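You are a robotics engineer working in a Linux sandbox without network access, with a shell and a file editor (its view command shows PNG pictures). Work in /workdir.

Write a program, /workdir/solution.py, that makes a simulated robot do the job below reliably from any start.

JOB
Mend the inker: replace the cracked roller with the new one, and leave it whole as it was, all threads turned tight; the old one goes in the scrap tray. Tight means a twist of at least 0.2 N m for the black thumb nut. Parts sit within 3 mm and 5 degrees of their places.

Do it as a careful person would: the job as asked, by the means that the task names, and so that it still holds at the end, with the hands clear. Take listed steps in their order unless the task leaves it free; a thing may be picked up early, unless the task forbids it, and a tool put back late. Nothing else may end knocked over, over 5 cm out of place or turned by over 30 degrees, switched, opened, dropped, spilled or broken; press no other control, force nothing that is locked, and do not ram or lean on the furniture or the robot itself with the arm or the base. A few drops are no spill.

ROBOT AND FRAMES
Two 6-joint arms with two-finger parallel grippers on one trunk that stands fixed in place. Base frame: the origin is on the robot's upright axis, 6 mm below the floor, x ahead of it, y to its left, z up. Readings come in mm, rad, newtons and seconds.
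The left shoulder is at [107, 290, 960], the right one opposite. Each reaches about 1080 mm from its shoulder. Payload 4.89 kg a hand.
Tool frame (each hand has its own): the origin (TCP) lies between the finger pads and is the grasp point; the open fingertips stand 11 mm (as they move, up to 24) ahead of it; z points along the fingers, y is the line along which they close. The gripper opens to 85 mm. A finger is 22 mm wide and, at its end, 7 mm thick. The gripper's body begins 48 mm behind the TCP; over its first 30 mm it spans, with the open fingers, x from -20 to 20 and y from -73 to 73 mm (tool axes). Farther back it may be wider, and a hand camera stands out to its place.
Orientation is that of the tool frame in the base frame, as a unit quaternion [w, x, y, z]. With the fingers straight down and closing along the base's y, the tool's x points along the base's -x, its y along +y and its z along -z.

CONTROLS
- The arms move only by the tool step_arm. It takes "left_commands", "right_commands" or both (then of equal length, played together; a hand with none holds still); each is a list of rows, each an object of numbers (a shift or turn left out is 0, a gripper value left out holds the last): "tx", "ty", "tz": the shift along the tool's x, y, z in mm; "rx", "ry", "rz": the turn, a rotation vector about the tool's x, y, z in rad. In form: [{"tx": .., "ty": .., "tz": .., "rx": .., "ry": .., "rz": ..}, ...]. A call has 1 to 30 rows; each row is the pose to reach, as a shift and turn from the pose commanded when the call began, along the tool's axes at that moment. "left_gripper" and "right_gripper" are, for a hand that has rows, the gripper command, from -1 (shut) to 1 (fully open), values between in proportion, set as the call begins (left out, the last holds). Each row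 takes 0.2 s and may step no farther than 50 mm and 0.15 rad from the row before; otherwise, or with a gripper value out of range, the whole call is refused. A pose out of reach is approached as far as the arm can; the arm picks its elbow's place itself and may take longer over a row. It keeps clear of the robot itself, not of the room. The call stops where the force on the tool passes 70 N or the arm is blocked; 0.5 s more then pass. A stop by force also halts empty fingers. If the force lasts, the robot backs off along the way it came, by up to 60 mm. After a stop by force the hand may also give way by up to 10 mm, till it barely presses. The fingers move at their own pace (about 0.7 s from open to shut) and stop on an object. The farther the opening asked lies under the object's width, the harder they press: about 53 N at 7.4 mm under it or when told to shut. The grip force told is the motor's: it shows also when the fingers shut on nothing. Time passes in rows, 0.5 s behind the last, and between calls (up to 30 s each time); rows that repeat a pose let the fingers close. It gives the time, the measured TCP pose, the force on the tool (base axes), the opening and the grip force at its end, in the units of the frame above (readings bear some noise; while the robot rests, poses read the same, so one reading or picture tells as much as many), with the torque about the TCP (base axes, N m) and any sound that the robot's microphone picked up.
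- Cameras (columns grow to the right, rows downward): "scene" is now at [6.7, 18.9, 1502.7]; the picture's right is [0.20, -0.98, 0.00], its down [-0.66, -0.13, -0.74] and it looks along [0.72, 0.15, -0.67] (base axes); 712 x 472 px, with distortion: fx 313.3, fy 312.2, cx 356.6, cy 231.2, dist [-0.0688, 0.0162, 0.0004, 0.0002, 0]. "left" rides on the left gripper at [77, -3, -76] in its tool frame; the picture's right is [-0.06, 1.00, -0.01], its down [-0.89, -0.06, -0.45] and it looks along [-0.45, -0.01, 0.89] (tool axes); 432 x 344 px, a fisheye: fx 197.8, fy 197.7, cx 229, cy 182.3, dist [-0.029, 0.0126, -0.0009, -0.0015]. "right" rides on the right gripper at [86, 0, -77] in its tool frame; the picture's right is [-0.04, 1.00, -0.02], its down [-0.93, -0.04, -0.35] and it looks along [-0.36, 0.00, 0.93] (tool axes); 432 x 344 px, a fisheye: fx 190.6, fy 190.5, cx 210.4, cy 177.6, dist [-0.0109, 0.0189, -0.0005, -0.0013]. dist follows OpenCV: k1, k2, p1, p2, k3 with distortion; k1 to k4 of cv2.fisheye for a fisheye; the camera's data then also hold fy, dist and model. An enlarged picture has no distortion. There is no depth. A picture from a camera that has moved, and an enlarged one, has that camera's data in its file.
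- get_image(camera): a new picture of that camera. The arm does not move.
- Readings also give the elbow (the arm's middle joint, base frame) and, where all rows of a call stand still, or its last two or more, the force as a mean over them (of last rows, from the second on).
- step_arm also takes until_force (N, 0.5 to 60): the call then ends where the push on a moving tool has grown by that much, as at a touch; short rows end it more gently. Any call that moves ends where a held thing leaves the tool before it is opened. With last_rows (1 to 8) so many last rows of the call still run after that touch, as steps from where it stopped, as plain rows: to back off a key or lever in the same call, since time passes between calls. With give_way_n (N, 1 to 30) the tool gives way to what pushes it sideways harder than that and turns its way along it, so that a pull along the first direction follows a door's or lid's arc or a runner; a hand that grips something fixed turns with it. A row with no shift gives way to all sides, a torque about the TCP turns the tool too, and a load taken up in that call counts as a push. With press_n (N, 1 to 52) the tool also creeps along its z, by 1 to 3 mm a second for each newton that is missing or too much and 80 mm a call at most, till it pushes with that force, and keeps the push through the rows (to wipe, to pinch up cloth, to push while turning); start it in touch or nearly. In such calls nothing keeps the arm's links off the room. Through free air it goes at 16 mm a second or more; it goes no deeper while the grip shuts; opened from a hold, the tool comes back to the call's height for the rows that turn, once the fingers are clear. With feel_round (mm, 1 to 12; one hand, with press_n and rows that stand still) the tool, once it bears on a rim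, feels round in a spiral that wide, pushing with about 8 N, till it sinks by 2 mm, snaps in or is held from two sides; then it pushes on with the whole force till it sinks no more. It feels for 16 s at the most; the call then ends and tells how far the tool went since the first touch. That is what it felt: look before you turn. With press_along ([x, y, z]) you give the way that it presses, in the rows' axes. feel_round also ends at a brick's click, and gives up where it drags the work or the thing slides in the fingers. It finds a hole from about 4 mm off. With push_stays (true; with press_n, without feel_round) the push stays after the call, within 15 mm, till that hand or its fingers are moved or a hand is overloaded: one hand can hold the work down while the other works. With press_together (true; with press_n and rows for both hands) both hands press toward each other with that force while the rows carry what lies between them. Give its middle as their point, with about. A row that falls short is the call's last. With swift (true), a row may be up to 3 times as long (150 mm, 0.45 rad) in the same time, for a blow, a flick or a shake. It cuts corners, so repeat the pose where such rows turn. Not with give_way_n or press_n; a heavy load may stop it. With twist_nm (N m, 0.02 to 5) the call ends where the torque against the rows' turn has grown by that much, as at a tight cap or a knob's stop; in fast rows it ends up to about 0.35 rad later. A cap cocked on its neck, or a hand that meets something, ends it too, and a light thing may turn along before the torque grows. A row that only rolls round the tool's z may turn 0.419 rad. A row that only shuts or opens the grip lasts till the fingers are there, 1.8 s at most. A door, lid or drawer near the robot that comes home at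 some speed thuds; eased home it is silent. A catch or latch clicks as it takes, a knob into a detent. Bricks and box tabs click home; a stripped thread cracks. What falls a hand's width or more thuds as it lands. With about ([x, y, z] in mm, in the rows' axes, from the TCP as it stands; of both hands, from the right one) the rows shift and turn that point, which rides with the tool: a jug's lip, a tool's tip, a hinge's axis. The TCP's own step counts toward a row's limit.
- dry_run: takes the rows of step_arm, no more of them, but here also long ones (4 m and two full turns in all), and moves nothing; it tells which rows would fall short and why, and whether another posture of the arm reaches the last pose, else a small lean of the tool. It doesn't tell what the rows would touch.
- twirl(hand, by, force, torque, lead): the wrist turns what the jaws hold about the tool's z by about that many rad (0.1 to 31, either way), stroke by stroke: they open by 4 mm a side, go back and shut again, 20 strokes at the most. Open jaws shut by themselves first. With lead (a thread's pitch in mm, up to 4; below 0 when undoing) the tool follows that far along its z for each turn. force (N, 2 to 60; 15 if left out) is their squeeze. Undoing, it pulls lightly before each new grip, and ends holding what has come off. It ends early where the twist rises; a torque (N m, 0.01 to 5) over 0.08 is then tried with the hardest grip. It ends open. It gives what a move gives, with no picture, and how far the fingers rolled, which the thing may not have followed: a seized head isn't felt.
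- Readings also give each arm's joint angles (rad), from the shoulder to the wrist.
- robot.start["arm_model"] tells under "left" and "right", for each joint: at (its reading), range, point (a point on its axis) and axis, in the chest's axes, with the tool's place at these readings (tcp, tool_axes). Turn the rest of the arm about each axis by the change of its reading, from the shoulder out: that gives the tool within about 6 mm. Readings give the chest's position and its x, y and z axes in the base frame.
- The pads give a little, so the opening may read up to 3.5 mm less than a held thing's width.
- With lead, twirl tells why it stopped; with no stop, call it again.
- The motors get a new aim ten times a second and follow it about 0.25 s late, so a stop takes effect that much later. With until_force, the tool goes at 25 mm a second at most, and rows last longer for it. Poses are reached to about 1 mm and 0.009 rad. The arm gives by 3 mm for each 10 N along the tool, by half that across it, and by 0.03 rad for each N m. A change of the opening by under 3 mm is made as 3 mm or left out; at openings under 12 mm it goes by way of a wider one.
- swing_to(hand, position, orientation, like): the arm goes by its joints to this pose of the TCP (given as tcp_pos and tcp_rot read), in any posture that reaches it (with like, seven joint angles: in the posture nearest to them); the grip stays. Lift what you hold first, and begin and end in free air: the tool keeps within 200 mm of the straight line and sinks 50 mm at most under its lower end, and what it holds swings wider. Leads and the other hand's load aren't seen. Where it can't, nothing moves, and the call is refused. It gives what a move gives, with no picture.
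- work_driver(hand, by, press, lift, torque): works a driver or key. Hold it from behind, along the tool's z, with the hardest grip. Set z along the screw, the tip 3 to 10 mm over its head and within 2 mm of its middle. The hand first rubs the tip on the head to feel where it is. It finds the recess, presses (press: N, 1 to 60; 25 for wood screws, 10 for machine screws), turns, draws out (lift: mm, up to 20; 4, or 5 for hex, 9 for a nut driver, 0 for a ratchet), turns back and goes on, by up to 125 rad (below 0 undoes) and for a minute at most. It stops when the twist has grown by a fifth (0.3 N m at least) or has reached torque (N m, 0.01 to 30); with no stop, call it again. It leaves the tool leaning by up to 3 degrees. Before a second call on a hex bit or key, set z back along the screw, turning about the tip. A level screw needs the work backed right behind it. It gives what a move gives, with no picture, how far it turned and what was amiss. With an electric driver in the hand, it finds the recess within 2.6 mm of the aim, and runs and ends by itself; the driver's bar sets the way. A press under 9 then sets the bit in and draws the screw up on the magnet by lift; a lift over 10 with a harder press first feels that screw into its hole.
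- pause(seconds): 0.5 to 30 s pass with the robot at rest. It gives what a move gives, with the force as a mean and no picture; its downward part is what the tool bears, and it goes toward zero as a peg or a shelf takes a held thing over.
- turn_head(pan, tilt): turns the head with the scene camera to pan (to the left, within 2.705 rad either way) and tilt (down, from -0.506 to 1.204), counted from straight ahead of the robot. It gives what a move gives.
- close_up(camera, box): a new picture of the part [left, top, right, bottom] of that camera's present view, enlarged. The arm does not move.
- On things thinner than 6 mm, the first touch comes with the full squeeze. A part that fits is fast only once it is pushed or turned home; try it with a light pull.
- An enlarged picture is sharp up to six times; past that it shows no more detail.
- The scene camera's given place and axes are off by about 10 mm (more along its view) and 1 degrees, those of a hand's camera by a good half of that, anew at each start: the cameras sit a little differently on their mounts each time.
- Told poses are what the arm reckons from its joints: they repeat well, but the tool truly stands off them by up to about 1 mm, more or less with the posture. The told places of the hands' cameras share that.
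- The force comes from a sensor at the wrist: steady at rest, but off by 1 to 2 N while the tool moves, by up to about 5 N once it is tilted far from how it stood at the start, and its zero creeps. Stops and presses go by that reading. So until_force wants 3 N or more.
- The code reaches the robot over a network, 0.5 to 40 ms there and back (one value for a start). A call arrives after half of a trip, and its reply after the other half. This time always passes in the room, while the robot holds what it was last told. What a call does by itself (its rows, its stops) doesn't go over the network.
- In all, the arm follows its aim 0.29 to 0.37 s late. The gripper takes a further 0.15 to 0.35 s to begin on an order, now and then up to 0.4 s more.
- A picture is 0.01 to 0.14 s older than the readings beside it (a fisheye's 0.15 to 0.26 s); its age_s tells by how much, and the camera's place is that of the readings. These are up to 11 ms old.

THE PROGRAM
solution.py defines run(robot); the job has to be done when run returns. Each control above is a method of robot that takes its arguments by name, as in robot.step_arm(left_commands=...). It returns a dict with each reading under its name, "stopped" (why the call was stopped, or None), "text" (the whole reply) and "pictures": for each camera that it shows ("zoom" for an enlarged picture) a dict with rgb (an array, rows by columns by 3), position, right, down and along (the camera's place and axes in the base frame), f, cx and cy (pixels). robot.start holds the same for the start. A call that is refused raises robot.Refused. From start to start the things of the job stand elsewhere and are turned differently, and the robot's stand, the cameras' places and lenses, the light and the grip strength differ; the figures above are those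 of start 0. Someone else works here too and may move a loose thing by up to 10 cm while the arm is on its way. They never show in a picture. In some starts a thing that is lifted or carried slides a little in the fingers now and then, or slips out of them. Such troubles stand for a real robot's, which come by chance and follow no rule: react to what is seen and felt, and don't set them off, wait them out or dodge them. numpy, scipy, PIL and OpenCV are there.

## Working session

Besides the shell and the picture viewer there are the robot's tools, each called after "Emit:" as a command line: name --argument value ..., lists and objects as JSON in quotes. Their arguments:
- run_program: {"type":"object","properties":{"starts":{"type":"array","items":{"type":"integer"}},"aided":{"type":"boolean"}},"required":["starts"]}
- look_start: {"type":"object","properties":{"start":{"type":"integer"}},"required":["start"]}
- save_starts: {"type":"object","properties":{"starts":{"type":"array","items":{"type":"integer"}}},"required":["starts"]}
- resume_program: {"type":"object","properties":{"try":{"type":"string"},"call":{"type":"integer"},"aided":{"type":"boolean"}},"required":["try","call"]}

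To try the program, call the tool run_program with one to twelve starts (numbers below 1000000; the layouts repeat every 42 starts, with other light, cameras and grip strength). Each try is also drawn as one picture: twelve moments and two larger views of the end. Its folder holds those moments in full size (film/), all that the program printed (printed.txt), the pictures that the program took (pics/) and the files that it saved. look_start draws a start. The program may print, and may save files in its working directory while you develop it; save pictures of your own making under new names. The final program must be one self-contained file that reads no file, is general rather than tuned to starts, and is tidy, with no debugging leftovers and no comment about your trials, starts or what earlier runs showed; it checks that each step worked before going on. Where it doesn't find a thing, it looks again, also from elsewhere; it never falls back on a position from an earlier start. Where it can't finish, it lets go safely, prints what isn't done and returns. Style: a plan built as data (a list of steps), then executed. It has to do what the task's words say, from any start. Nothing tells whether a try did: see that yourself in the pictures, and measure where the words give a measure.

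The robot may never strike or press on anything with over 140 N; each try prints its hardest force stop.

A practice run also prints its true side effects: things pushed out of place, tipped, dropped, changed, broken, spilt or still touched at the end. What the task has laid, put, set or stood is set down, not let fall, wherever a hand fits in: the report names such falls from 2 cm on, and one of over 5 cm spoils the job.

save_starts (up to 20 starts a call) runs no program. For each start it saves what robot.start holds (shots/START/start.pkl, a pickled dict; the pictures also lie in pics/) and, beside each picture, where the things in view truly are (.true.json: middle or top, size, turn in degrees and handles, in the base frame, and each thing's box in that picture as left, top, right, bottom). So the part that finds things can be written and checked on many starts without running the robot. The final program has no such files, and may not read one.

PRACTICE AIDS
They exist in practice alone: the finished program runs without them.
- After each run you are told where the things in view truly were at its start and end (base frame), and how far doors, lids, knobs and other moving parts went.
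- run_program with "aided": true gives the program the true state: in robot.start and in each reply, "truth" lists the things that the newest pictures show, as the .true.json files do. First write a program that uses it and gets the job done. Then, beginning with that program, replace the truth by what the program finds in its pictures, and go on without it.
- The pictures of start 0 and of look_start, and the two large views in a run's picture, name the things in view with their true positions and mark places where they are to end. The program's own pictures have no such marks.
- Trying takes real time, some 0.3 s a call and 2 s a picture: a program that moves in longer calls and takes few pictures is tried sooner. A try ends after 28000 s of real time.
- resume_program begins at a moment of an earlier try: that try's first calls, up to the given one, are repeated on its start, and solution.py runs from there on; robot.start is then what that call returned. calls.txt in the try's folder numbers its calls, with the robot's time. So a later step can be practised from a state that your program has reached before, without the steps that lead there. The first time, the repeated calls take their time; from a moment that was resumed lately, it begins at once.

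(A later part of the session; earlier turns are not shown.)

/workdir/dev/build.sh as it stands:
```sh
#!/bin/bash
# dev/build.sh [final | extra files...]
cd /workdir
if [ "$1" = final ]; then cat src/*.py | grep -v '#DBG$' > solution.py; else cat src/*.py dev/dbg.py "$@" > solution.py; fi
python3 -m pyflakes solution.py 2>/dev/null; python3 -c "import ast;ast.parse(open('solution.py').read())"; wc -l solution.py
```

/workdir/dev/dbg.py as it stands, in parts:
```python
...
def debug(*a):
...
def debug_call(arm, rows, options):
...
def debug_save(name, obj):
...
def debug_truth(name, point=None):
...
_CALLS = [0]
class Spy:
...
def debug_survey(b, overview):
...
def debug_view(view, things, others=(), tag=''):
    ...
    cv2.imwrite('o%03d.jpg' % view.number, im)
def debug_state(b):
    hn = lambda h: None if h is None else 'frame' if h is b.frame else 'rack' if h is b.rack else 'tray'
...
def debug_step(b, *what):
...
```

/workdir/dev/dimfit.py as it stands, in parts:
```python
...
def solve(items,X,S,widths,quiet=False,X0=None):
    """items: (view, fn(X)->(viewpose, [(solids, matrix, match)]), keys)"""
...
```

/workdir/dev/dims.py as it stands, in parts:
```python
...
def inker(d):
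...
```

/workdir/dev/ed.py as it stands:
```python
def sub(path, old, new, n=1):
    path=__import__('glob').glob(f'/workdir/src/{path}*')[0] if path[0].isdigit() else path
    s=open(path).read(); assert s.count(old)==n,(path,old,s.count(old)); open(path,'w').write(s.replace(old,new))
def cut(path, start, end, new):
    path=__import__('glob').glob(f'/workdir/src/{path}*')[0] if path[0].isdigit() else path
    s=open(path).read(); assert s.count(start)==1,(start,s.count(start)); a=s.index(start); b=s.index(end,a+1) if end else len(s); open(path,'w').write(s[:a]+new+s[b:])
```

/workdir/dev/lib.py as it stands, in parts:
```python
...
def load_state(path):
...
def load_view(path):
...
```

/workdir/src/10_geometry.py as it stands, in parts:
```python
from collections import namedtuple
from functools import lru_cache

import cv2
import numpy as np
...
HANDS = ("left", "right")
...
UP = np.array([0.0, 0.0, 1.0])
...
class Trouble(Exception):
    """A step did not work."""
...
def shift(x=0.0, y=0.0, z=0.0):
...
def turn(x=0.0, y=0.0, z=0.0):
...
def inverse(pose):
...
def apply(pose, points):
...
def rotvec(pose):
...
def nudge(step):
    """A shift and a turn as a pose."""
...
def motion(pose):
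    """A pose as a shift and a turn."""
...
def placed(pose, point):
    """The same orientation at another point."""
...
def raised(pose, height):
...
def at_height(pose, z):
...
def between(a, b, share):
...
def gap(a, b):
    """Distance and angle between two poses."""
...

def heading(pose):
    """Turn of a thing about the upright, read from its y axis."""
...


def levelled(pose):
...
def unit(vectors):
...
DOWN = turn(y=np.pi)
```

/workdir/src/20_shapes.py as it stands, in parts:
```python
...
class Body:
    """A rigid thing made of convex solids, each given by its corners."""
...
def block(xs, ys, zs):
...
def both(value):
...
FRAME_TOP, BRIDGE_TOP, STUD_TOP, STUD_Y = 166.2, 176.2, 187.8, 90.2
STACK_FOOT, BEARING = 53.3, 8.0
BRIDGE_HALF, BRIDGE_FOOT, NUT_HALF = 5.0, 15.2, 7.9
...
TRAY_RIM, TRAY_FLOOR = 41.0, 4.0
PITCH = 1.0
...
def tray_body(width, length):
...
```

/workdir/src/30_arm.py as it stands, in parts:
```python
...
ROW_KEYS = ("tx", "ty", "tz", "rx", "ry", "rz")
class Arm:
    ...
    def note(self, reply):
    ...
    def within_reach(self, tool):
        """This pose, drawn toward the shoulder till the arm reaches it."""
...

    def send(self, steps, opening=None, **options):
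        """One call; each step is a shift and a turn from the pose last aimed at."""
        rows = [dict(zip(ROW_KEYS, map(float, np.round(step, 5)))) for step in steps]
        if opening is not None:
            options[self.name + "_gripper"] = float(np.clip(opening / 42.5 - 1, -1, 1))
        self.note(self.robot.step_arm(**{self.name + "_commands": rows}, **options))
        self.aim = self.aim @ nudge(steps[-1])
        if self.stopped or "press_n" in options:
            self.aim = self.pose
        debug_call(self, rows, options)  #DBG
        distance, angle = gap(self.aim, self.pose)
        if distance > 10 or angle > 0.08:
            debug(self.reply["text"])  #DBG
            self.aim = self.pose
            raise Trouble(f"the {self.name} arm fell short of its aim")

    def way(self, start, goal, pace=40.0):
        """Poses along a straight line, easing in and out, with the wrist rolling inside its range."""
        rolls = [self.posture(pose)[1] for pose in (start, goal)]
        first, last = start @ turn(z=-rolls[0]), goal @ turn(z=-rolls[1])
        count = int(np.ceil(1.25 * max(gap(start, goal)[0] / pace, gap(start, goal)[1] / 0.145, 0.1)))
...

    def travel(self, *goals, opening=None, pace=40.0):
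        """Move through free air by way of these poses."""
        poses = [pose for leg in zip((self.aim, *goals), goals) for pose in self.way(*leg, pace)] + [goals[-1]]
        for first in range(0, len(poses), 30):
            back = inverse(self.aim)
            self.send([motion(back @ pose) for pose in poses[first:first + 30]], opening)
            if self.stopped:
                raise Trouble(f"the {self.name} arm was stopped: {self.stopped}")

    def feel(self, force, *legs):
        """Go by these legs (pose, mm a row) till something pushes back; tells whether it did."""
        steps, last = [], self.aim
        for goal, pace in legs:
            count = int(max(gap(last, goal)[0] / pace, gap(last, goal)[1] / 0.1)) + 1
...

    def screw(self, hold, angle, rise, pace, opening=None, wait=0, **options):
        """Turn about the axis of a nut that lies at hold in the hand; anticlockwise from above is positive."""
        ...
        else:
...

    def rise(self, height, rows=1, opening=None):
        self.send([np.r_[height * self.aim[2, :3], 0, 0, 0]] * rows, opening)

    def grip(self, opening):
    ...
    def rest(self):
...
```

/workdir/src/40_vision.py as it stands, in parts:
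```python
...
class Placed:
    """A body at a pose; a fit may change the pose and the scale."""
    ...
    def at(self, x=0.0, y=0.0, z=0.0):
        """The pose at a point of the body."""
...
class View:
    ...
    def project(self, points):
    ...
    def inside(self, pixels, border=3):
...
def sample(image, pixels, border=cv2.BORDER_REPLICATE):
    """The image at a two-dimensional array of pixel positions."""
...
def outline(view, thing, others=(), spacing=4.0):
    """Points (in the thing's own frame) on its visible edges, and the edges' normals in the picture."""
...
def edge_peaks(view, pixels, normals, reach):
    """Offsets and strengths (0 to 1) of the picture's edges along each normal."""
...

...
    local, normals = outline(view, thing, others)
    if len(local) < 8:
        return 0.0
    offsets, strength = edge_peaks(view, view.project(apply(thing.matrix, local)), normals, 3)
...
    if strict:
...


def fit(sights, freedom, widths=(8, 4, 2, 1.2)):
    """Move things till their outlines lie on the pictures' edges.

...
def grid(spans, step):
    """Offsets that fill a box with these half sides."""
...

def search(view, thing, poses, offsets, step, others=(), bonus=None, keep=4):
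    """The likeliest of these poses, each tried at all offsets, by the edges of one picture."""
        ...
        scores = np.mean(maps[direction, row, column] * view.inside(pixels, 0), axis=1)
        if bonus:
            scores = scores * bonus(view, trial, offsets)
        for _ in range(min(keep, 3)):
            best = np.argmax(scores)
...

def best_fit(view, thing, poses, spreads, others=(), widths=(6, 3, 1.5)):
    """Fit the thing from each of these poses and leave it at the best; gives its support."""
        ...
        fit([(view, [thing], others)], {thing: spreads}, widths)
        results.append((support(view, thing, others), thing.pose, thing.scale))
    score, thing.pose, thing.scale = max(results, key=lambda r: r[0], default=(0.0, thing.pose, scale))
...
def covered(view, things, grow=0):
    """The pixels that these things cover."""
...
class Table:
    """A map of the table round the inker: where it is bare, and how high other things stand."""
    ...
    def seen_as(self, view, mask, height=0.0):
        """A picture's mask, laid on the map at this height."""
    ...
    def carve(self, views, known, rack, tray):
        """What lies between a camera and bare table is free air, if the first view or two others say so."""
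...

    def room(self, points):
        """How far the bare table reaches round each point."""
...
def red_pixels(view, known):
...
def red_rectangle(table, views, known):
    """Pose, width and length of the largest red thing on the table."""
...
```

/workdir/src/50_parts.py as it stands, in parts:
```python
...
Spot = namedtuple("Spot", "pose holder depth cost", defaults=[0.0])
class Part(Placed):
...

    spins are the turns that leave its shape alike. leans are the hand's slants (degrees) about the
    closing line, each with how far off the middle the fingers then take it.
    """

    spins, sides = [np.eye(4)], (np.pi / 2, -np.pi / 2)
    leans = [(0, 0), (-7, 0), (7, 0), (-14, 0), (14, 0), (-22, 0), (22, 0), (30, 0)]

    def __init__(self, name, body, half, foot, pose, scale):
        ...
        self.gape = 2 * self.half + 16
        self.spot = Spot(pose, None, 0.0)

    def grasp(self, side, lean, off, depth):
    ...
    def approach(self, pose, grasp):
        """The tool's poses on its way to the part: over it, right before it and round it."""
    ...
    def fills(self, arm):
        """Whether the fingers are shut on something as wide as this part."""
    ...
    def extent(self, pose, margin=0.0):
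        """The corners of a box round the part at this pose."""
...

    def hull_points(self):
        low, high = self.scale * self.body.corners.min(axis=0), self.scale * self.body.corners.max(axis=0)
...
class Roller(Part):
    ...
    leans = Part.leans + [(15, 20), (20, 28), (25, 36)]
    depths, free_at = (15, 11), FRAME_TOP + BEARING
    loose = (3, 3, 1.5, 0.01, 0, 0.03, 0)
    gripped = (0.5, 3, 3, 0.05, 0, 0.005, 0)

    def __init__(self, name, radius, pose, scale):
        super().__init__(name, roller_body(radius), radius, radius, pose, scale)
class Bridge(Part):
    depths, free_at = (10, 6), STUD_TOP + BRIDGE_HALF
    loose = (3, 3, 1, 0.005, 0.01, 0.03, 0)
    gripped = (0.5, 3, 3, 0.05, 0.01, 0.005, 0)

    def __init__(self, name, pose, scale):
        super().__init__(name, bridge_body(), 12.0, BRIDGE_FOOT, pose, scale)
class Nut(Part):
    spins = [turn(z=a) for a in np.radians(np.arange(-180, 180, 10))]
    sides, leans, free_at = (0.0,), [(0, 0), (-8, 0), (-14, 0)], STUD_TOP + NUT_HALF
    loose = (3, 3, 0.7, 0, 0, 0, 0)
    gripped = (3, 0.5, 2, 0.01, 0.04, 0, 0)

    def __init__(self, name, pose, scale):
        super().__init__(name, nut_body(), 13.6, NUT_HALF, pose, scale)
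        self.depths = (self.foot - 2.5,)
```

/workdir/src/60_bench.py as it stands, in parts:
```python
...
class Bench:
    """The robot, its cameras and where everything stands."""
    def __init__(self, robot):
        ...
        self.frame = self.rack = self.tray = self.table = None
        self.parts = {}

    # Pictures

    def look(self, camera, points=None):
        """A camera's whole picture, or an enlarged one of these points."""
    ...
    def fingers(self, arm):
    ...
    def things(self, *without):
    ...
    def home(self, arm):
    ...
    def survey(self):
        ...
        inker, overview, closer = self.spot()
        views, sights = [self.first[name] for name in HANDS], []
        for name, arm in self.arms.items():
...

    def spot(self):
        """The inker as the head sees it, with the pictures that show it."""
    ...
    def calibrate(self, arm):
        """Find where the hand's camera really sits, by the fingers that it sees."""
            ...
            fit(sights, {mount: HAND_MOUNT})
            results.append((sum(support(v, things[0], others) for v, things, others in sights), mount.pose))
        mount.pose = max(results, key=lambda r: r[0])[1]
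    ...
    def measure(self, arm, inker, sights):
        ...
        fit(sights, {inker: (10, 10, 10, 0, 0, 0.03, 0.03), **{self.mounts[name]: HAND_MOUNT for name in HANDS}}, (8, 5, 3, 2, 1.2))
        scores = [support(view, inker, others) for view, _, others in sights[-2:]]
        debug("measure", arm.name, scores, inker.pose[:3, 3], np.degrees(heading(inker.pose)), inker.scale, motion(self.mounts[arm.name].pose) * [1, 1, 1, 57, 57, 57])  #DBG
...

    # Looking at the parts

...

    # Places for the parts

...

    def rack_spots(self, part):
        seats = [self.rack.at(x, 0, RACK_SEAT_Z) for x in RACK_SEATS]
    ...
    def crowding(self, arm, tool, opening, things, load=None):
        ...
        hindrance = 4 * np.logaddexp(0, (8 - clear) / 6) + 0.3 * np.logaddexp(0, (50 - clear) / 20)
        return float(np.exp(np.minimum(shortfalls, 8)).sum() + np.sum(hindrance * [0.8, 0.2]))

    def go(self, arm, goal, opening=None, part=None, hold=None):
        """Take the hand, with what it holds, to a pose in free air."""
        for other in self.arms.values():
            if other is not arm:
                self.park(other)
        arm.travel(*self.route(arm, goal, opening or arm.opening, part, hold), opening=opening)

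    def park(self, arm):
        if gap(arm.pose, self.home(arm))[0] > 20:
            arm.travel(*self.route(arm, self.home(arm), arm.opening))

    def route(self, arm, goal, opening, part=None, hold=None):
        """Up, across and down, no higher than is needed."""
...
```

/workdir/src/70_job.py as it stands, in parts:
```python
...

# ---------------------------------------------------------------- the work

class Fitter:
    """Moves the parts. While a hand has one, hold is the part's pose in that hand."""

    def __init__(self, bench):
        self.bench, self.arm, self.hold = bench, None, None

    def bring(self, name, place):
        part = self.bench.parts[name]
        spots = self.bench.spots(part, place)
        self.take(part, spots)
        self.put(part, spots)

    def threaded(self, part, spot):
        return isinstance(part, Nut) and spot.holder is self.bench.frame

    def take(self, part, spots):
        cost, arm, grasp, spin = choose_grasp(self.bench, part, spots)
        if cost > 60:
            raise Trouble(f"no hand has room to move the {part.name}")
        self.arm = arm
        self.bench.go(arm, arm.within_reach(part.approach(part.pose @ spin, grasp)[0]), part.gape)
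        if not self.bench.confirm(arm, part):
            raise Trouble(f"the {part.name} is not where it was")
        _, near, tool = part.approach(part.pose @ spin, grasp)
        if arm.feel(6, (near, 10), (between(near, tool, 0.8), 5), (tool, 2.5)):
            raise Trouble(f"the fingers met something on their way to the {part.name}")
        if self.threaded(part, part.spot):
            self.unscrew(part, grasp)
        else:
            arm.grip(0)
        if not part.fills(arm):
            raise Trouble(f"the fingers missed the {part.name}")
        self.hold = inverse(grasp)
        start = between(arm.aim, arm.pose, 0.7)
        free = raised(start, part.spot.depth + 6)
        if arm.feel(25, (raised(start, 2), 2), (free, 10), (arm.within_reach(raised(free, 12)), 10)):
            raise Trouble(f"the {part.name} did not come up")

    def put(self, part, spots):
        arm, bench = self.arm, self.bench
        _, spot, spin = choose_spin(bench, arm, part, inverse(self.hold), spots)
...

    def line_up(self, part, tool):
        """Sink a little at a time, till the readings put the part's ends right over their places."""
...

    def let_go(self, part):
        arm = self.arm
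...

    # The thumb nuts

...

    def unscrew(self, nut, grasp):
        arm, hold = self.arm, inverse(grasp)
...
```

```bash
cd /workdir && cat dev/lib.py && python3 - <<'EOF'
import sys; sys.path.insert(0,'dev')
from ed import *
cut('40','def support(view','def fit(sights','''def support(view, thing, others=(), strict=False):
    """The share of the thing's visible outline that the picture confirms; if strict, for its worst direction."""
    local, normals = outline(view, thing, others)
    if len(local) < 8:
        return 0.0
    offsets, strength = edge_peaks(view, view.project(apply(thing.matrix, local)), normals, 3)
    shown = np.max(strength * np.exp(-0.5 * (offsets / 1.5) ** 2), axis=1)
    if strict:
        return float(np.linalg.eigvals(np.linalg.solve(normals.T @ normals + np.eye(2), (shown * normals.T) @ normals)).real.min())
    return float(shown.mean())


''')
sub('40','support(view, thing, others)[0]','support(view, thing, others)')
sub('60','support(v, things[0], others)[0]','support(v, things[0], others)')
sub('60','support(view, inker, others)[0]','support(view, inker, others)')
EOF
dev/build.sh; cat > dev/t5.py <<'EOF'
import sys,re; sys.path.insert(0,'dev')
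from lib import *
for run in sys.argv[1:]:
    lines=open(f'/workdir/runs/{run}/log.txt').read().split('\n'); step=0; out=[]
    for l in lines:
        if l.startswith('STEP'): step=int(l.split()[1])
        if l.startswith('  view'): v=int(l.split()[1])
        m=re.match(r'  confirm (\D+) ',l)
        if not m: continue
        b=load_state(run,step); view,d=load_view(b,run,v); part=b.parts[m.group(1)]; arm=b.arms[d['camera']]
        others=b.fingers(arm)+b.nearby(part); p0=part.pose
        s=best_fit(view,part,[p0,*search(view,part,[p0],grid((12,12,0),1),1,others,keep=2)],part.loose,others); st=support(view,part,others,True)
        w=[]
        for off in ((0,28),(0,-45),(30,0),(-30,20)):
            p=p0@shift(*off); part.pose=p
            s2=best_fit(view,part,[p,*search(view,part,[p],grid((12,12,0),1),1,others,keep=2)],part.loose,others); w.append((s2,support(view,part,others,True)))
        w=np.max(w,axis=0)
        out.append(f'{part.name[:7]} {s:.2f}/{st:.2f} ({w[0]:.2f}/{w[1]:.2f})')
    print(run,'; '.join(out))
EOF
python3 dev/t5.py 013_start0 013_start58
```

```text
import glob,os,sys,pickle
for _f in sorted(glob.glob('/workdir/src/*.py')): exec(compile(open(_f).read(),_f,'exec'))
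sys.path.insert(0,'/workdir/dev')
from mont import mont
np.set_printoptions(precision=2, suppress=True, linewidth=200)
def debug(*a): print(*a)
def debug_save(*a): pass
def debug_view(*a,**k): pass
def draw(view,things,others=(),z=2,gain=1.0):
    im=cv2.resize(np.ascontiguousarray(view.rgb[...,::-1]),None,fx=z,fy=z,interpolation=cv2.INTER_CUBIC)
    if gain!=1: im=(255*(im/255.)**(1/gain)).astype(np.uint8)
    for t,col in zip(things,[(0,255,255),(255,0,255),(0,255,0),(255,255,0)]*3):
        l,n=outline(view,t,[*things,*others],spacing=4)
        for p in view.project(apply(t.matrix,l)): cv2.circle(im,tuple(np.round(((p+.5)*z-.5)*16).astype(int)),12,col,-1,cv2.LINE_AA,4)
    return im
def vec(p): return np.r_[p[:3,3],np.degrees(rotvec(p))]
def load_state(path):
    s=open('/workdir/dev/dbg.py').read(); exec(s[s.index('def debug_restore'):s.index('_STEP = ')],globals())
    return debug_restore(None,pickle.load(open(path,'rb')))
def load_view(path):
    d=pickle.load(open(path,'rb')); T=d['told']
    v=View(dict(rgb=d['rgb'],position=T[:3,3],right=T[:3,0],down=T[:3,1],along=T[:3,2],f=d['focal'][0],fy=d['focal'][1],cx=d['centre'][0]+PIXEL_OFFSET,cy=d['centre'][1]+PIXEL_OFFSET,model=d['model'],dist=d['dist']),Placed(None,d['mount']))
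    v.d=d; v.number=0
    if d['tool'] is not None: v.fingers=[Placed(pads_body(d['opening']),d['tool']),Placed(knuckles_body(d['opening']),d['tool'])]
    return v
1441 solution.pyTraceback (most recent call last):
  File "/workdir/dev/t5.py", line 10, in <module>
    b=load_state(run,step); view,d=load_view(b,run,v); part=b.parts[m.group(1)]; arm=b.arms[d['camera']]
TypeError: load_state() takes 1 positional argument but 2 were given
```

```bash
cd /workdir && python3 - <<'EOF'
import sys; sys.path.insert(0,'dev')
from ed import *
sub('dev/t5.py',"b=load_state(run,step); view,d=load_view(b,run,v); part=b.parts[m.group(1)]; arm=b.arms[d['camera']]","b=load_state(f'runs/{run}/s{step:02d}.pkl'); view=load_view(f'runs/{run}/v{v:03d}.pkl'); part=b.parts[m.group(1)]\n        for n,p in b.parts.items(): p.pose=view.d['parts'][n][0]")
sub('dev/t5.py',"b.fingers(arm)","view.fingers")
EOF
python3 dev/t5.py 013_start0 013_start58 013_start38
```

```text
013_start0 left nu 0.73/0.60 (0.16/0.09); left nu 0.75/0.63 (0.13/0.05); right n 0.70/0.61 (0.35/0.25); right n 0.79/0.70 (0.35/0.27); bridge 0.95/0.94 (0.71/0.12); bridge 0.95/0.83 (0.74/0.01); cream r 0.81/0.68 (0.79/0.06); cream r 0.81/0.67 (0.58/0.38); copper  0.71/0.54 (0.70/0.25); copper  0.74/0.58 (0.60/0.35); cracked 0.76/0.73 (0.70/0.65); cracked 0.54/0.52 (0.35/0.19); new rol 0.85/0.80 (0.60/0.47); new rol 0.89/0.79 (0.80/0.17); copper  0.77/0.65 (0.57/0.39); copper  0.71/0.54 (0.70/0.39); cream r 0.83/0.71 (0.59/0.32); cream r 0.81/0.67 (0.77/0.10); bridge 0.96/0.86 (0.75/0.01); bridge 0.93/0.88 (0.70/0.20); left nu 0.75/0.63 (0.17/0.08); left nu 0.76/0.68 (0.28/0.10); right n 0.81/0.70 (0.28/0.23); right n 0.72/0.63 (0.27/0.10)
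013_start58 left nu 0.75/0.65 (0.21/0.16); left nu 0.79/0.70 (0.40/0.30); right n 0.76/0.64 (0.20/0.15); right n 0.67/0.58 (0.08/0.03); bridge 0.95/0.94 (0.71/0.18); bridge 0.94/0.85 (0.72/0.01); cream r 0.87/0.75 (0.72/0.17); cream r 0.88/0.78 (0.55/0.50); copper  0.78/0.73 (0.67/0.25); copper  0.72/0.68 (0.70/0.49); cracked 0.79/0.70 (0.76/0.48); cracked 0.62/0.60 (0.41/0.15); new rol 0.92/0.87 (0.66/0.55); new rol 0.97/0.93 (0.77/0.22); copper  0.71/0.70 (0.54/0.38); copper  0.81/0.67 (0.70/0.26); cream r 0.89/0.79 (0.60/0.49); cream r 0.86/0.71 (0.72/0.16); bridge 0.96/0.88 (0.72/0.01); bridge 0.88/0.86 (0.64/0.18); left nu 0.79/0.72 (0.40/0.31); left nu 0.76/0.66 (0.19/0.14); right n 0.72/0.59 (0.08/0.03); right n 0.73/0.63 (0.25/0.13)
013_start38 left nu 0.74/0.63 (0.18/0.08); left nu 0.75/0.66 (0.19/0.05); right n 0.74/0.61 (0.22/0.14); right n 0.71/0.58 (0.10/0.01); bridge 0.98/0.90 (0.75/0.26); bridge 0.97/0.93 (0.74/0.10); cream r 0.89/0.78 (0.79/0.40); cream r 0.89/0.74 (0.69/0.49)
```

```bash
cd /workdir && cp -r src src_bak13 && python3 - <<'EOF'
import sys; sys.path.insert(0,'dev')
from ed import *
# geometry
sub('10','''def heading(pose):''','''def close(a, b, distance, angle):
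    return bool(np.all(np.less(gap(a, b), (distance, angle))))


def heading(pose):''')
# arm
cut('30','    def send(self','    def way(self','''    def send(self, steps, opening=None, **options):
        """One call; each step is a shift and a turn from the pose last aimed at."""
        rows = [dict(zip(ROW_KEYS, map(float, np.round(step, 5)))) for step in steps]
        if opening is not None:
            options[self.name + "_gripper"] = float(np.clip(opening / 42.5 - 1, -1, 1))
        try:
            self.note(self.robot.step_arm(**{self.name + "_commands": rows}, **options))
        except self.robot.Refused as refusal:
            raise Trouble(f"a move of the {self.name} arm was refused: {refusal}") from refusal
        touched = self.stopped and "as was asked" in self.stopped
        if touched:
            line = np.linspace([np.zeros(6), *steps[:-1]], steps, 50).reshape(-1, 6)
            steps = [line[np.linalg.norm(apply(self.aim, line[:, :3]) - self.pose[:3, 3], axis=1).argmin()]]
        self.aim = self.aim @ nudge(steps[-1])
        debug_call(self, rows, options)  #DBG
        if self.stopped and not touched or not close(self.aim, self.pose, 15, 0.08):
            self.aim = self.pose
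            raise Trouble(f"the {self.name} arm {self.stopped or 'fell short of its aim'}")

''')
cut('30','    def travel(self','    def feel(self','''    def travel(self, *goals, opening=None, pace=40.0):
        """Move through free air by way of these poses."""
        for stops in (goals, goals[-1:]):
            poses = [pose for leg in zip((self.aim, *stops), stops) for pose in self.way(*leg, pace)] + [goals[-1]]
            for first in range(0, len(poses), 30):
                back = inverse(self.aim)
                self.send([motion(back @ pose) for pose in poses[first:first + 30]], opening)
            if close(self.aim, self.pose, 3.5, 0.03):
                return
            self.aim = self.pose
        raise Trouble(f"the {self.name} arm fell short of its aim")

''')
cut('30','    def screw(self','    def rise(self','''    def screw(self, hold, angle, rise=0.0, pace=0.41, opening=None):
        """Turn about the axis of a nut that lies at hold in the hand; anticlockwise from above is positive."""
        axis, centre = hold[:3, 2], hold[:3, 3]
        if abs(axis[2]) > 0.9998:
            axis = -UP
        else:
            pace = min(pace, 0.145)
        count = int(abs(angle) / pace) + 1
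        rows = [0] * (3 if opening else 0) + [1] * count
        for first in range(0, len(rows), 30):
            shares = np.cumsum(rows[first:first + 30]) / count
            self.send([np.r_[centre - apply(turn(*s * angle * axis), centre) + s * rise * axis, s * angle * axis] for s in shares], opening)

    def twist(self, hold):
        """The torque about the upright through what lies at hold in the hand."""
        return (self.moment - np.cross(self.pose[:3, :3] @ hold[:3, 3], self.force))[2]

''')
# vision
cut('40','def support(view','def fit(sights','''def support(view, thing, others=(), strict=False):
    """The share of the thing's visible outline that the picture confirms. If strict, its worst direction counts half."""
    local, normals = outline(view, thing, others)
    if len(local) < 8:
        return 0.0
    offsets, strength = edge_peaks(view, view.project(apply(thing.matrix, local)), normals, 3)
    shown = np.max(strength * np.exp(-0.5 * (offsets / 1.5) ** 2), axis=1)
    worst = np.linalg.eigvals(np.linalg.solve(normals.T @ normals + np.eye(2), (shown * normals.T) @ normals)).real.min()
    return float((shown.mean() + worst) / 2 if strict else shown.mean())


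''')
sub('40','others=(), bonus=None, keep=4','others=(), keep=4')
sub('40','''        if bonus:
            scores = scores * bonus(view, trial, offsets)
''','')
sub('40','others=(), widths=(6, 3, 1.5)):','others=(), widths=(6, 3, 1.5), strict=False):')
sub('40','results.append((support(view, thing, others), thing.pose','results.append((support(view, thing, others, strict), thing.pose')
sub('40','''    def room(self, points):''','''    def changes(self, before, view, excused):
        """Middles and areas of the patches that differ between two pictures taken from one place."""
        pixels = [v.project(self.cells + 12 * UP) for v in (before, view)]
        old, new = sample(before.tone, pixels[0]), sample(view.tone, pixels[1])
        shown = before.inside(pixels[0]) & view.inside(pixels[1]) & ~self.seen_as(view, covered(view, excused, 1), 12)
        new -= np.median((new - old)[shown], axis=0)
        change = np.maximum(new - cv2.dilate(old, None), cv2.erode(old, None) - new).max(axis=2)
        changed = ndimage.binary_opening(shown & (change > 0.12), np.ones((2, 2)))
        labels, count = ndimage.label(ndimage.binary_dilation(changed, iterations=2))
        patches = [self.cells[changed & (labels == label + 1)] for label in range(count)]
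        debug_mask(view, change * shown, changed)  #DBG
        return [((patch.min(axis=0) + patch.max(axis=0)) / 2, len(patch) * self.CELL ** 2) for patch in patches]

    def room(self, points):''')
# parts
sub('50','''    spins are the turns that leave its shape alike. leans are the hand's slants (degrees) about the
    closing line, each with how far off the middle the fingers then take it.
''','''    spins are the turns that leave its shape alike, lies the ways in which it can rest. leans are the
    hand's slants (degrees) about the closing line, each with how far off the middle the fingers then
    take it. loose, gripped and astray are the spreads of a fit in its seat, in the hand and anywhere else.
''')
sub('50','''    spins, sides = [np.eye(4)], (np.pi / 2, -np.pi / 2)
''','''    spins, lies, sides, yaws = [np.eye(4)], (0,), (np.pi / 2, -np.pi / 2), np.arange(-90, 90, 4)
''')
sub('50','''    def hull_points(self):''','''    def rests(self, ground):
        """All poses in which the part can rest on this point."""
        lies = [turn(y=np.radians(lie)) for lie in self.lies]
        lies = [raised(lie, -self.scale * apply(lie, self.body.corners)[:, 2].min()) for lie in lies]
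        return [shift(*ground) @ turn(z=heading(self.pose) + np.radians(yaw)) @ lie for lie in lies for yaw in self.yaws]

    def hull_points(self):''')
sub('50','''    gripped = (0.5, 3, 3, 0.05, 0, 0.005, 0)
''','''    gripped = (0.5, 3, 3, 0.05, 0, 0.005, 0)
    astray = (6, 6, 6, 0.1, 0, 0.1, 0)
''')
sub('50','''    gripped = (0.5, 3, 3, 0.05, 0.01, 0.005, 0)
''','''    gripped = (0.5, 3, 3, 0.05, 0.01, 0.005, 0)
    astray = (6, 6, 6, 0.1, 0.1, 0.1, 0)
''')
sub('50','''    depths, free_at = (10, 6), STUD_TOP + BRIDGE_HALF
''','''    lies = (0, 64, -64, 90, -90, 180)
    depths, free_at = (10, 6), STUD_TOP + BRIDGE_HALF
''')
sub('50','''    gripped = (3, 0.5, 2, 0.01, 0.04, 0, 0)
''','''    gripped = (3, 0.5, 2, 0.01, 0.04, 0, 0)
    astray = (5, 5, 5, 0.05, 0.05, 0, 0)
''')
sub('50','''    sides, leans, free_at = (0.0,), [''','''    lies, yaws = (0, 37, 90, 180), np.arange(-180, 180, 20)
    sides, leans, free_at = (0.0,), [''')
sub('50','''        self.depths = (self.foot - 2.5,)''','''        self.depths, self.tight = (self.foot - 2.5,), False''')
# bench
sub('60','''        self.parts = {}

''','''        self.parts, self.seats, self.lookouts, self.first_places = {}, {}, {}, []

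''')
cut('60','''        views, sights = [self.first[name] for name in HANDS], []''','''    def spot(self):''','''        views, sights, self.lookouts = [self.first[name] for name in HANDS], [], {"scene": (None, overview)}
        for name, arm in self.arms.items():
            views.append(self.look(name))
            sights += self.calibrate(arm)
            self.measure(arm, inker, sights)
            arm.travel(arm.within_reach(inker.pose @ shift(-150, 230 * arm.side, 400) @ DOWN))
            views.append(self.look(name))
            self.lookouts[name] = arm.aim, views[-1]
            arm.travel(self.home(arm))
        self.register(closer, inker)
        self.furnish(inker)
        self.find_rack(overview, (closer, [inker], []))
        self.first_places = [Placed(part.body, part.pose, part.scale) for part in self.parts.values()]
        self.table = Table(self.frame.pose)
        self.find_tray([overview, *views[2:]])
        self.table.carve([overview, *views], self.things(), self.rack, self.tray)
        debug_survey(self, overview)  #DBG

''')
cut('60','''    # Looking at the parts''','''    # Places for the parts''','''    def find_tray(self, views):
        pose, width, length = red_rectangle(self.table, views, self.things(self.tray))
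        if pose is None:
            raise Trouble("the scrap tray is not to be seen")
        self.tray, self.tray_size = Placed(tray_body(width, length), pose), np.array([width, length])

    # Looking at the parts

    def nearby(self, part):
        return [thing for thing in self.things(part) if thing.distance(part.extent(part.pose)).min() < 120]

    def confirm(self, arm, part):
        """Look at a part that lies before the hand and correct its pose; tells whether it is there."""
        view = self.look(arm.name, part.extent(part.pose, 16))
        others, believed = self.fingers(arm) + self.nearby(part), part.pose
        poses = [believed, *search(view, part, [believed], grid((12, 12, 0), 1), 1, others, keep=2)]
        score = best_fit(view, part, poses, part.loose, others, strict=True)
        debug("  confirm", part.name, round(score, 2), motion(inverse(believed) @ part.pose) * [1, 1, 1, 57, 57, 57], part.pose[:3, 3], debug_truth(part.name, part.pose[:3, 3]))  #DBG
        debug_view(view, [part], others, f"{part.name} {score:.2f}")  #DBG
        there = score > (0.35 if part.spot.holder in (self.frame, self.tray) else part.sure - 0.12)
        if not there:
            part.pose = believed
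        return there

    def confirm_tray(self, arm):
        """Whether the hand's camera sees red all over the place where the tray is taken to be."""
        view = self.look(arm.name)
        floor = Placed(Body(self.tray.body.solids[0]), self.tray.pose)
        shown = covered(view, [floor]) & ~covered(view, [*self.fingers(arm), *self.parts.values()], 4)
        share = np.sum(red_pixels(view, ())[shown]) / max(shown.sum(), 1)
        debug("  tray red", round(share, 2), shown.sum(), self.tray.pose[:3, 3], debug_truth("tray"))  #DBG
        debug_view(view, [self.tray], self.fingers(arm), f"tray {share:.2f}")  #DBG
        return share > 0.8

    def sight(self, arm, part, hold, spot):
        """How the part lies in the hand, and where the same picture shows its spot."""
        goal = spot.pose
        for reach, tilt, step in ((14, 0.3, 1), (44, 0.9, 2)):
            part.pose = arm.pose @ hold
            view = self.look(arm.name, np.vstack([part.extent(pose, reach) for pose in (part.pose, raised(goal, spot.depth))]))
            if not part.fills(arm):
                raise Trouble(f"the {part.name} left the hand")
            fingers = self.fingers(arm)
            tilts = [arm.pose @ placed(turn(y=a) @ hold, hold[:3, 3]) for a in np.arange(-tilt, tilt + 0.01, 0.05)]
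            offsets = grid((reach, 0, 10 * step), step) @ arm.pose[:3, :3].T
            poses = [arm.pose @ hold, *search(view, part, tilts, offsets, step, fingers, keep=2 * step)]
            score = best_fit(view, part, poses, part.gripped, fingers, strict=True)
            debug("  in hand", part.name, round(score, 2), motion(inverse(arm.pose @ hold) @ part.pose) * [1, 1, 1, 57, 57, 57], part.pose[:3, 3], debug_truth(part.name, part.pose[:3, 3]))  #DBG
            debug_view(view, [part], fingers, f"held {score:.2f}")  #DBG
            if score > part.sure - 0.05:
                break
        if score < 0.3:
            raise Trouble(f"the {part.name} is not to be seen in the hand")
        if spot.holder in (self.frame, self.rack):
            holder = Placed(spot.holder.body, spot.holder.pose, spot.holder.scale)
            fit([(view, [holder], [*fingers, *self.parts.values()])], {holder: (1.5, 1.5, 0.5, 0, 0, 0.004, 0)})
            goal = holder.pose @ inverse(spot.holder.pose) @ goal
            debug("  holder", round(support(view, holder, [*fingers, *self.parts.values()]), 2), motion(inverse(spot.holder.pose) @ holder.pose) * [1, 1, 1, 57, 57, 57])  #DBG
            debug_view(view, [part, holder], [*fingers, *self.parts.values()], f"held {score:.2f}")  #DBG
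        return inverse(arm.pose) @ part.pose, goal

    # Finding a part that was moved or dropped

    def find(self, part):
        """Follow one lead after the other, till a hand's camera is sure of the part."""
        last, results = part.pose, []
        for ground in self.leads(part):
            if all(np.linalg.norm(ground - tried) > 30 for _, _, tried in results):
                results.append((self.examine(part, ground), part.pose, ground))
                part.pose = last
                if results[-1][0] > part.sure:
                    break
        score, pose, _ = max(results, key=lambda r: r[0])
        if score < part.sure - 0.12:
            raise Trouble(f"the {part.name} is not to be found")
        part.pose, part.spot = pose, Spot(pose, None, 0.0)
        for seat in self.seats_for(part):
            x, y, z = (pose - seat.pose)[:3, 3]
            if np.hypot(x, y) < 5 and -5 < z < seat.depth:
                part.spot = seat._replace(depth=seat.depth - z)
        debug("  found", part.name, round(score, 2), pose[:3, 3], np.degrees(rotvec(pose)), part.spot.depth)  #DBG

    def leads(self, part):
        """Points on which the part may rest: its seats, and what has changed since the first survey."""
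        last, table = part.pose[:3, 3], self.frame.pose[2, 3]
        top = self.frame.at(z=BRIDGE_TOP if isinstance(part, Nut) else FRAME_TOP)[2, 3]
        seats = [at_height(seat.pose, top if seat.holder is self.frame else table + 20)[:3, 3] for seat in self.seats_for(part)]
        seats.sort(key=lambda seat: np.hypot(*(seat - last)[:2]))
        yield from (seat for seat in seats if np.hypot(*(seat - last)[:2]) < 20)
        size = np.prod(np.ptp(part.hull_points(), axis=0)[:2])
        excused = self.first_places + [other for other in self.parts.values() if other is not part]
        for camera, (tool, before) in self.lookouts.items():
            if camera in HANDS:
                self.go(self.arms[camera], tool, 85)
            else:
                self.park(*self.arms.values())
            patches = self.table.changes(before, self.look(camera), excused)
            patches.sort(key=lambda patch: abs(np.log(patch[1] / size)) + np.hypot(*(patch[0] - last)[:2]) / 150)
            debug("  patches", camera, [(p[:2].round(), a) for p, a in patches[:6]], debug_truth(part.name, last))  #DBG
            yield from (middle + 4 * UP for middle, area in patches[:3] if area > 0.06 * size)
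        yield from [np.r_[last[:2], table + 4], *seats]

    def viewpoints(self, part, point):
        """Triples of a hand, its pose and its camera's line of sight to this point, the best first."""
        options, things = [], self.things(part)
        for arm, bearing, lean, distance in product(self.arms.values(), (0, -0.7, 0.7, -1.4, 1.4), (0, 0.3, 0.6), (130, 200, 280)):
            tool = placed(self.frame.pose, point) @ turn(z=bearing) @ turn(y=-lean) @ DOWN @ shift(-50, 0, -distance)
            line = (tool @ self.lenses[arm.name])[:3, 3] - point
            ray = point + np.linspace(0.2, 0.9, 15)[:, None] * line
            hidden = np.minimum(self.frame.distance(ray), self.table.distance(ray)[0]).min() < 8
            options.append((self.crowding(arm, tool, 85, things) + distance / 100 + lean + 4 * hidden, arm, tool, unit(line)))
        return [option[1:] for option in sorted(options, key=lambda option: option[0]) if option[0] < 12]

    def examine(self, part, ground):
        """Look for the part round this point, from two sides; gives the support of the best pose."""
        guesses = [(part.rests(ground), grid((45 + part.half, 45 + part.half, 0), 3))]
        for seat in self.seats_for(part):
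            if np.hypot(*(seat.pose[:3, 3] - ground)[:2]) < 45:
                heights = block((0,), (0,), np.arange(0, seat.depth + 5, 2))
                guesses.append(([seat.pose @ turn(x=a) for a in np.arange(-0.3, 0.31, 0.05)], heights))
        middles = np.array([poses[0][:3, 3] for poses, _ in guesses])
        options = self.viewpoints(part, middles.mean(axis=0))
        if not options:
            return 0.0
        arm, tool, line = options[0]
        self.go(arm, tool, 85)
        span = 45 + 0.8 * part.hull_points().max()
        view = self.look(arm.name, np.vstack([middle + block(both(span), both(span), both(20)) for middle in middles]))
        others = self.fingers(arm) + self.things(part)
        poses = [pose for poses, offsets in guesses for pose in search(view, part, poses, offsets, 3, others, keep=5)]
        score = best_fit(view, part, poses, part.astray, others, (8, 4, 2, 1.2), strict=True)
        debug("  examine", ground, round(score, 2), part.pose[:3, 3], np.degrees(rotvec(part.pose)), debug_truth(part.name, ground))  #DBG
        debug_view(view, [part], others, f"examine {score:.2f}")  #DBG
        aside = [option for option in options if option[2] @ line < 0.94]
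        if score < 0.35 or not aside:
            return score
        arm, tool, _ = min(aside[:6], key=lambda option: option[0] is not arm)
        self.go(arm, tool, 85)
        sights = [(view, [part], others), (self.look(arm.name, part.extent(part.pose, 25)), [part], self.fingers(arm) + self.things(part))]
        fit(sights, {part: part.astray}, (16, 10, 6, 3, 2, 1.2))
        debug("  second", [round(support(view, part, others, strict=True), 2) for view, _, others in sights], part.pose[:3, 3], np.degrees(rotvec(part.pose)))  #DBG
        debug_view(sights[1][0], [part], sights[1][2], "second")  #DBG
        pose, fine = part.pose, np.multiply(part.astray, 0.15)
        second = best_fit(sights[1][0], part, [pose], fine, sights[1][2], (4, 2, 1.2), strict=True)
        part.pose = pose
        return (score + second) / 2

''')
sub('60','''    def rack_spots(self, part):''','''    def seats_for(self, part):
        return self.spots(part, "inker") + (self.rack_spots(part) if isinstance(part, Roller) else [])

    def lies_in(self, part, place):
        """Whether the part, as last seen, is where it has to end in this place."""
        if place == "tray":
            x, y, z = np.abs(inverse(self.tray.pose) @ part.pose)[:3, 3]
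            return x < self.tray_size[0] / 2 and y < self.tray_size[1] / 2 and z < TRAY_FLOOR + part.foot + 8
        if place == "aside":
            return part.spot.holder is self.rack and close(part.pose, part.spot.pose, 4, 0.08)
        return close(part.pose, self.frame.pose @ self.seats[part.name], 3, 0.06) and (part.tight or not isinstance(part, Nut))

    def rack_spots(self, part):''')
cut('60','''    def go(self, arm, goal''','''    def route(self''','''    def go(self, arm, goal, opening=None, part=None, hold=None):
        """Take the hand, with what it holds, to a pose in free air."""
        self.park(*[other for other in self.arms.values() if other is not arm])
        arm.travel(*self.route(arm, goal, opening or arm.opening, part, hold), opening=opening)

    def park(self, *arms):
        for arm in arms:
            if gap(arm.pose, self.home(arm))[0] > 20:
                arm.travel(*self.route(arm, self.home(arm), arm.opening))

''')
sub('10','from functools import lru_cache\n','from functools import lru_cache\nfrom itertools import product\n')
sub('50','''        self.spot = Spot(pose, None, 0.0)
''','''        self.spot, self.tight = Spot(pose, None, 0.0), False
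''')
sub('50','self.depths, self.tight = (self.foot - 2.5,), False','self.depths = (self.foot - 2.5,)')
sub('50','''in the hand and anywhere else.
''','''in the hand and anywhere
    else; sure is the support from which a fit leaves no doubt.
''')
sub('50','depths, free_at = (15, 11), FRAME_TOP + BEARING','depths, free_at, sure = (15, 11), FRAME_TOP + BEARING, 0.6')
sub('50','depths, free_at = (10, 6), STUD_TOP + BRIDGE_HALF','depths, free_at, sure = (10, 6), STUD_TOP + BRIDGE_HALF, 0.68')
sub('50','sides, leans, free_at = (0.0,), [(0, 0), (-8, 0), (-14, 0)], STUD_TOP + NUT_HALF','sides, leans = (0.0,), [(0, 0), (-8, 0), (-14, 0)]\n    free_at, sure = STUD_TOP + NUT_HALF, 0.55')
sub('dev/dbg.py','def debug_state(b):','''def debug_mask(view, change, changed):
    cv2.imwrite('c%03d.png' % view.number, np.hstack([(change * 600).clip(0, 255), changed * 255]).astype(np.uint8)[::-1, ::-1])
def debug_state(b):''')
EOF
```

```text
(no output)
```

```bash
cd /workdir && python3 - <<'EOF'
import sys; sys.path.insert(0,'dev')
from ed import *
sub('60','''        part.pose, part.spot = pose, Spot(pose, None, 0.0)
''','''        part.pose = min((pose @ spin for spin in part.spins), key=lambda spun: gap(spun, last)[1])
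        part.spot = Spot(part.pose, None, 0.0)
''')
sub('60','self.parts, self.seats, self.lookouts, self.first_places = {}, {}, {}, []','self.parts, self.seats, self.lookouts = {}, {}, {}\n        self.first_places, self.blocked = [], []')
sub('60','''        return float(np.exp(np.minimum(shortfalls, 8)).sum() + np.sum(hindrance * [0.8, 0.2]))''','''        failures = sum(close(tool, pose, 6, 0.1) for pose in self.blocked)
        return float(np.exp(np.minimum(shortfalls, 8)).sum() + np.sum(hindrance * [0.8, 0.2]) + 3 * failures)''')
cut('70','class Fitter:','''    def line_up(self''','''class Fitter:
    """Moves the parts. While a hand carries one, hold is the part's pose in that hand."""

    def __init__(self, bench):
        self.bench, self.arm, self.grasp, self.hold = bench, None, None, None

    def bring(self, name, place):
        """Move a part to a place. After a mishap, see how things stand and go on from there."""
        part, failed_puts = self.bench.parts[name], 0
        for attempt in range(ATTEMPTS):
            try:
                if attempt:
                    self.recover(part)
                    if self.hold is None and self.bench.lies_in(part, place):
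                        return
                if self.hold is not None and failed_puts >= 2:
                    self.put(part, "aside")
                if self.hold is None:
                    failed_puts = 0
                    self.take(part, place)
                failed_puts += 1
                self.put(part, place)
                return
            except Trouble as trouble:
                print(f"Mishap: {trouble}.")
                debug("MISHAP", _CALLS[0], trouble)  #DBG
                debug_save(f"m{_CALLS[0]}", debug_state(self.bench))  #DBG
        raise Trouble(f"the {name} could not be moved")

    def recover(self, part):
        """Unless the hand still carries the part, draw the hand back and find the part again."""
        arm = self.arm
        if arm:
            arm.rest()
            if self.hold is not None and part.fills(arm):
                return
            if self.hold is not None:
                part.pose, self.hold = placed(part.spot.pose, arm.pose[:3, 3]), None
            self.arm = None
            arm.grip(part.gape)
            back = arm.aim @ shift(z=-20)
            arm.travel(arm.within_reach(back), arm.within_reach(raised(back, 30)), pace=15)
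        self.bench.find(part)

    def threaded(self, part, spot):
        return isinstance(part, Nut) and spot.holder is self.bench.frame

    def take(self, part, place):
        bench = self.bench
        cost, arm, grasp, spin = choose_grasp(bench, part, bench.spots(part, place))
        if cost > TOO_CROWDED:
            raise Trouble(f"no hand has room to move the {part.name}")
        self.arm, self.grasp = arm, grasp
        bench.go(arm, arm.within_reach(part.approach(part.pose @ spin, grasp)[0]), part.gape)
        if not bench.confirm(arm, part):
            raise Trouble(f"the {part.name} is not where it was")
        _, near, tool = part.approach(part.pose @ spin, grasp)
        if arm.feel(6, (near, 10), (between(near, tool, 0.8), 5), (tool, 2.5)):
            bench.blocked.append(tool)
            raise Trouble(f"the fingers met something on their way to the {part.name}")
        if self.threaded(part, part.spot):
            self.unscrew(part)
        else:
            arm.grip(0)
        if not part.fills(arm):
            raise Trouble(f"the fingers missed the {part.name}")
        start = between(arm.aim, arm.pose, 0.7)
        free = raised(start, part.spot.depth + 6)
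        if arm.feel(25, (raised(start, 2), 2), (free, 10), (arm.within_reach(raised(free, 12)), 10)):
            arm.feel(40, (start, 5))
            raise Trouble(f"the {part.name} did not come up")
        self.hold = inverse(grasp)

    def put(self, part, place):
        arm, bench = self.arm, self.bench
        spot, goal, tool = self.present(part, place)
        slack = spot.depth - 3 if self.threaded(part, spot) else 2.5 if spot.holder in (bench.frame, bench.rack) else 6
        if self.lower(part, tool, spot, slack) > slack:
            bench.blocked.append(tool)
            arm.feel(25, (at_height(arm.aim, tool[2, 3] + spot.depth + 12), 10))
            raise Trouble(f"the {part.name} does not go down")
        hold, self.hold = self.hold, None
        part.pose, part.spot = goal, spot
        if self.threaded(part, spot):
            self.screw_down(part, hold)
            hold = inverse(self.grasp)
        over, near, _ = part.approach(arm.aim @ hold, inverse(hold))
        arm.grip(part.gape)
        arm.travel(near, arm.within_reach(over), pace=15)
        self.arm = None
        if not bench.confirm(arm, part) or spot.holder and not bench.lies_in(part, place):
            raise Trouble(f"the {part.name} did not stay in its place")

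    def present(self, part, place):
        """Carry the part over a spot in this place. Gives the spot, and the part's and the tool's pose there."""
        arm, bench = self.arm, self.bench
        for _ in range(4):
            cost, spot, spin = choose_spin(bench, arm, part, inverse(self.hold), bench.spots(part, place))
            if cost > TOO_CROWDED:
                break
            hover = raised(spot.pose @ spin @ inverse(self.hold), spot.depth + (28 if self.threaded(part, spot) else 20))
            bench.go(arm, arm.within_reach(hover), None, part, self.hold)
            before = self.hold
            self.hold, goal = bench.sight(arm, part, before, spot)
            if spot.holder is bench.tray and not bench.confirm_tray(arm):
                bench.go(arm, arm.within_reach(raised(hover, 220)), None, part, self.hold)
                bench.find_tray([bench.look(arm.name), bench.look("scene")])
            elif close(before, self.hold, 5, 0.06):
                return spot, goal, goal @ spin @ inverse(self.hold)
        raise Trouble(f"the hand finds no room for the {part.name}")

    def lower(self, part, tool, spot, slack):
        """Go straight down toward this pose, letting the seat guide the part; tells how far above it the hand ends."""
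        arm, seat = self.arm, tool[2, 3]
        arm.travel(raised(tool, spot.depth + 7), pace=10)
        if spot.holder is self.bench.frame:
            self.line_up(part, tool)
        for force in (6, 9, 13, 18) if spot.holder in (self.bench.frame, self.bench.rack) else (5,):
            stages = [(spot.depth - 5, 1.5)] if spot.holder is self.bench.frame else []
            legs = [(at_height(arm.aim, seat + z), pace) for z, pace in [*stages, (4, 10), (-7, 1.2)] if seat + z < arm.aim[2, 3]]
            touched = arm.feel(force, *legs)
            debug("  lowered", touched, (arm.pose - tool)[:3, 3])  #DBG
            if not touched or arm.pose[2, 3] - seat < slack:
                break
        if not part.fills(arm):
            raise Trouble(f"the {part.name} left the hand")
        return arm.pose[2, 3] - seat

''')
cut('70','    def let_go(self','    # The thumb nuts','')
cut('70','    def unscrew(self',None,'''    def unscrew(self, nut):
        arm, hold = self.arm, inverse(self.grasp)
        _, spin, stroke = sweep(self.bench, arm, nut, self.grasp, nut.pose)
        for number in range(int(MOST_TURNS * 2 * np.pi / stroke)):
            if number:
                arm.rise(-3.0)
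                arm.screw(hold, -stroke, opening=2 * nut.half + 10)
            arm.grip(0)
            if not nut.fills(arm):
                return
            angle, nut.tight = self.angle_to(hold, nut.pose @ spin @ turn(z=stroke)), False
            arm.screw(hold, angle, PITCH * angle / (2 * np.pi))
            if not self.is_held_down():
                nut.spot = nut.spot._replace(depth=nut.spot.depth - (arm.pose @ hold - nut.pose)[2, 3])
                return
        raise Trouble(f"the {nut.name} does not come off")

    def screw_down(self, nut, carried):
        """Start the thread, spin the nut down with a light grip that slips once it seats, and tighten it."""
        arm, hold = self.arm, inverse(self.grasp)
        light, wide = arm.opening - 2.0, 2 * nut.half + 10
        height = (arm.pose @ carried - nut.pose)[2, 3]
        angle = self.angle_to(carried, nut.pose @ sweep(self.bench, arm, nut, inverse(carried), nut.pose)[1])
        arm.rise(-1.0)
        arm.screw(carried, angle, PITCH * angle / (2 * np.pi))
        arm.grip(wide)
        arm.travel(placed(levelled(arm.aim @ carried), nut.pose[:3, 3] + 2 * UP) @ self.grasp)
        _, spin, stroke = sweep(self.bench, arm, nut, self.grasp, nut.pose)
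        twists = []
        for number in range(int(MOST_TURNS * 2 * np.pi / stroke)):
            seated = number * stroke - angle > 2 * np.pi * (height / PITCH + 1.2)
            arm.screw(hold, self.angle_to(hold, nut.pose @ spin @ turn(z=stroke)), opening=wide)
            if seated:
                twists.append(self.tighten(hold, min(stroke, 1.2)))
                if twists[-1] > FIRM_TWIST or sum(twist > LEAST_TWIST for twist in twists) >= 3:
                    nut.tight = True
                    return
                arm.grip(wide)
            arm.grip(light)
            arm.rise(-1.0)
            arm.screw(hold, self.angle_to(hold, nut.pose @ spin), -PITCH * stroke / (2 * np.pi))
            if not nut.fills(arm):
                break
        raise Trouble(f"the {nut.name} does not get tight")

    def tighten(self, hold, angle):
        """Turn on in small steps with the hardest grip; gives the greatest twist that the wrist felt."""
        arm, twist = self.arm, 0.0
        zero = arm.twist(hold)
        arm.grip(0)
        for _ in range(int(angle / 0.06)):
            arm.screw(hold, -0.06, pace=0.04)
            twist = max(twist, arm.twist(hold) - zero)
            if twist > FIRM_TWIST:
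                break
        debug("  twist", twist, zero)  #DBG
        return twist

    def withdraw(self, name):
        """Set down what a hand may still carry, and take the hands clear."""
        part = self.bench.parts.get(name)
        for _ in range(2):
            with suppress(Trouble):
                if self.hold is not None:
                    self.put(part, "aside")
        with suppress(Trouble):
            if self.hold is not None:
                self.arm.feel(5, (at_height(self.arm.aim, self.bench.frame.pose[2, 3]), 10))
        with suppress(Trouble):
            if self.arm:
                self.arm.grip(part.gape)
                self.arm.travel(self.arm.within_reach(self.arm.aim @ shift(z=-40)), pace=15)
        with suppress(Trouble):
            if self.bench.table:
                self.bench.park(*self.bench.arms.values())


# Each step takes a part to a place: aside (rack or table), the scrap tray or its seat in the inker.
PLAN = [
    ("left nut", "aside"),
    ("right nut", "aside"),
    ("bridge", "aside"),
    ("cream roller", "aside"),
    ("copper roller", "aside"),
    ("cracked roller", "tray"),
    ("new roller", "inker"),
    ("copper roller", "inker"),
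    ("cream roller", "inker"),
    ("bridge", "inker"),
    ("left nut", "inker"),
    ("right nut", "inker"),
]


def run(robot):
    robot = Spy(robot)  #DBG
    bench = Bench(robot)
    fitter, steps = Fitter(bench), list(PLAN)
    try:
        bench.survey()
        while steps:
            debug_step(bench, *steps[0])  #DBG
            fitter.bring(*steps[0])
            steps.pop(0)
        print("The inker is mended.")
    except Trouble as trouble:
        print(f"Stopped: {trouble}. Not done:", "; ".join(f"{name} to {place}" for name, place in steps))
    fitter.withdraw(steps[0][0] if steps else None)
''')
sub('70','''# ---------------------------------------------------------------- the work

''','''# ---------------------------------------------------------------- the work

ATTEMPTS, TOO_CROWDED, MOST_TURNS = 6, 60.0, 14
FIRM_TWIST, LEAST_TWIST = 0.36, 0.26  # N m: what is aimed at, and what will do where the pads slip


''')
sub('10','from functools','from contextlib import suppress\nfrom functools')
sub('30','''        return (self.moment - np.cross(self.pose[:3, :3] @ hold[:3, 3], self.force))[2]''','''        return (self.moment - np.cross(self.pose[:3, :3] @ hold[:3, 3], self.force) / 1000)[2]''')
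sub('70','''            arm.screw(hold, self.angle_to(hold, nut.pose @ spin @ turn(z=stroke)), opening=wide)
            if seated''','''            arm.screw(hold, self.angle_to(hold, nut.pose @ spin @ turn(z=stroke)), (nut.pose - arm.aim @ hold)[2, 3] + 2, opening=wide)
            if seated''')
EOF
dev/build.sh
```

```text
1705 solution.py
```

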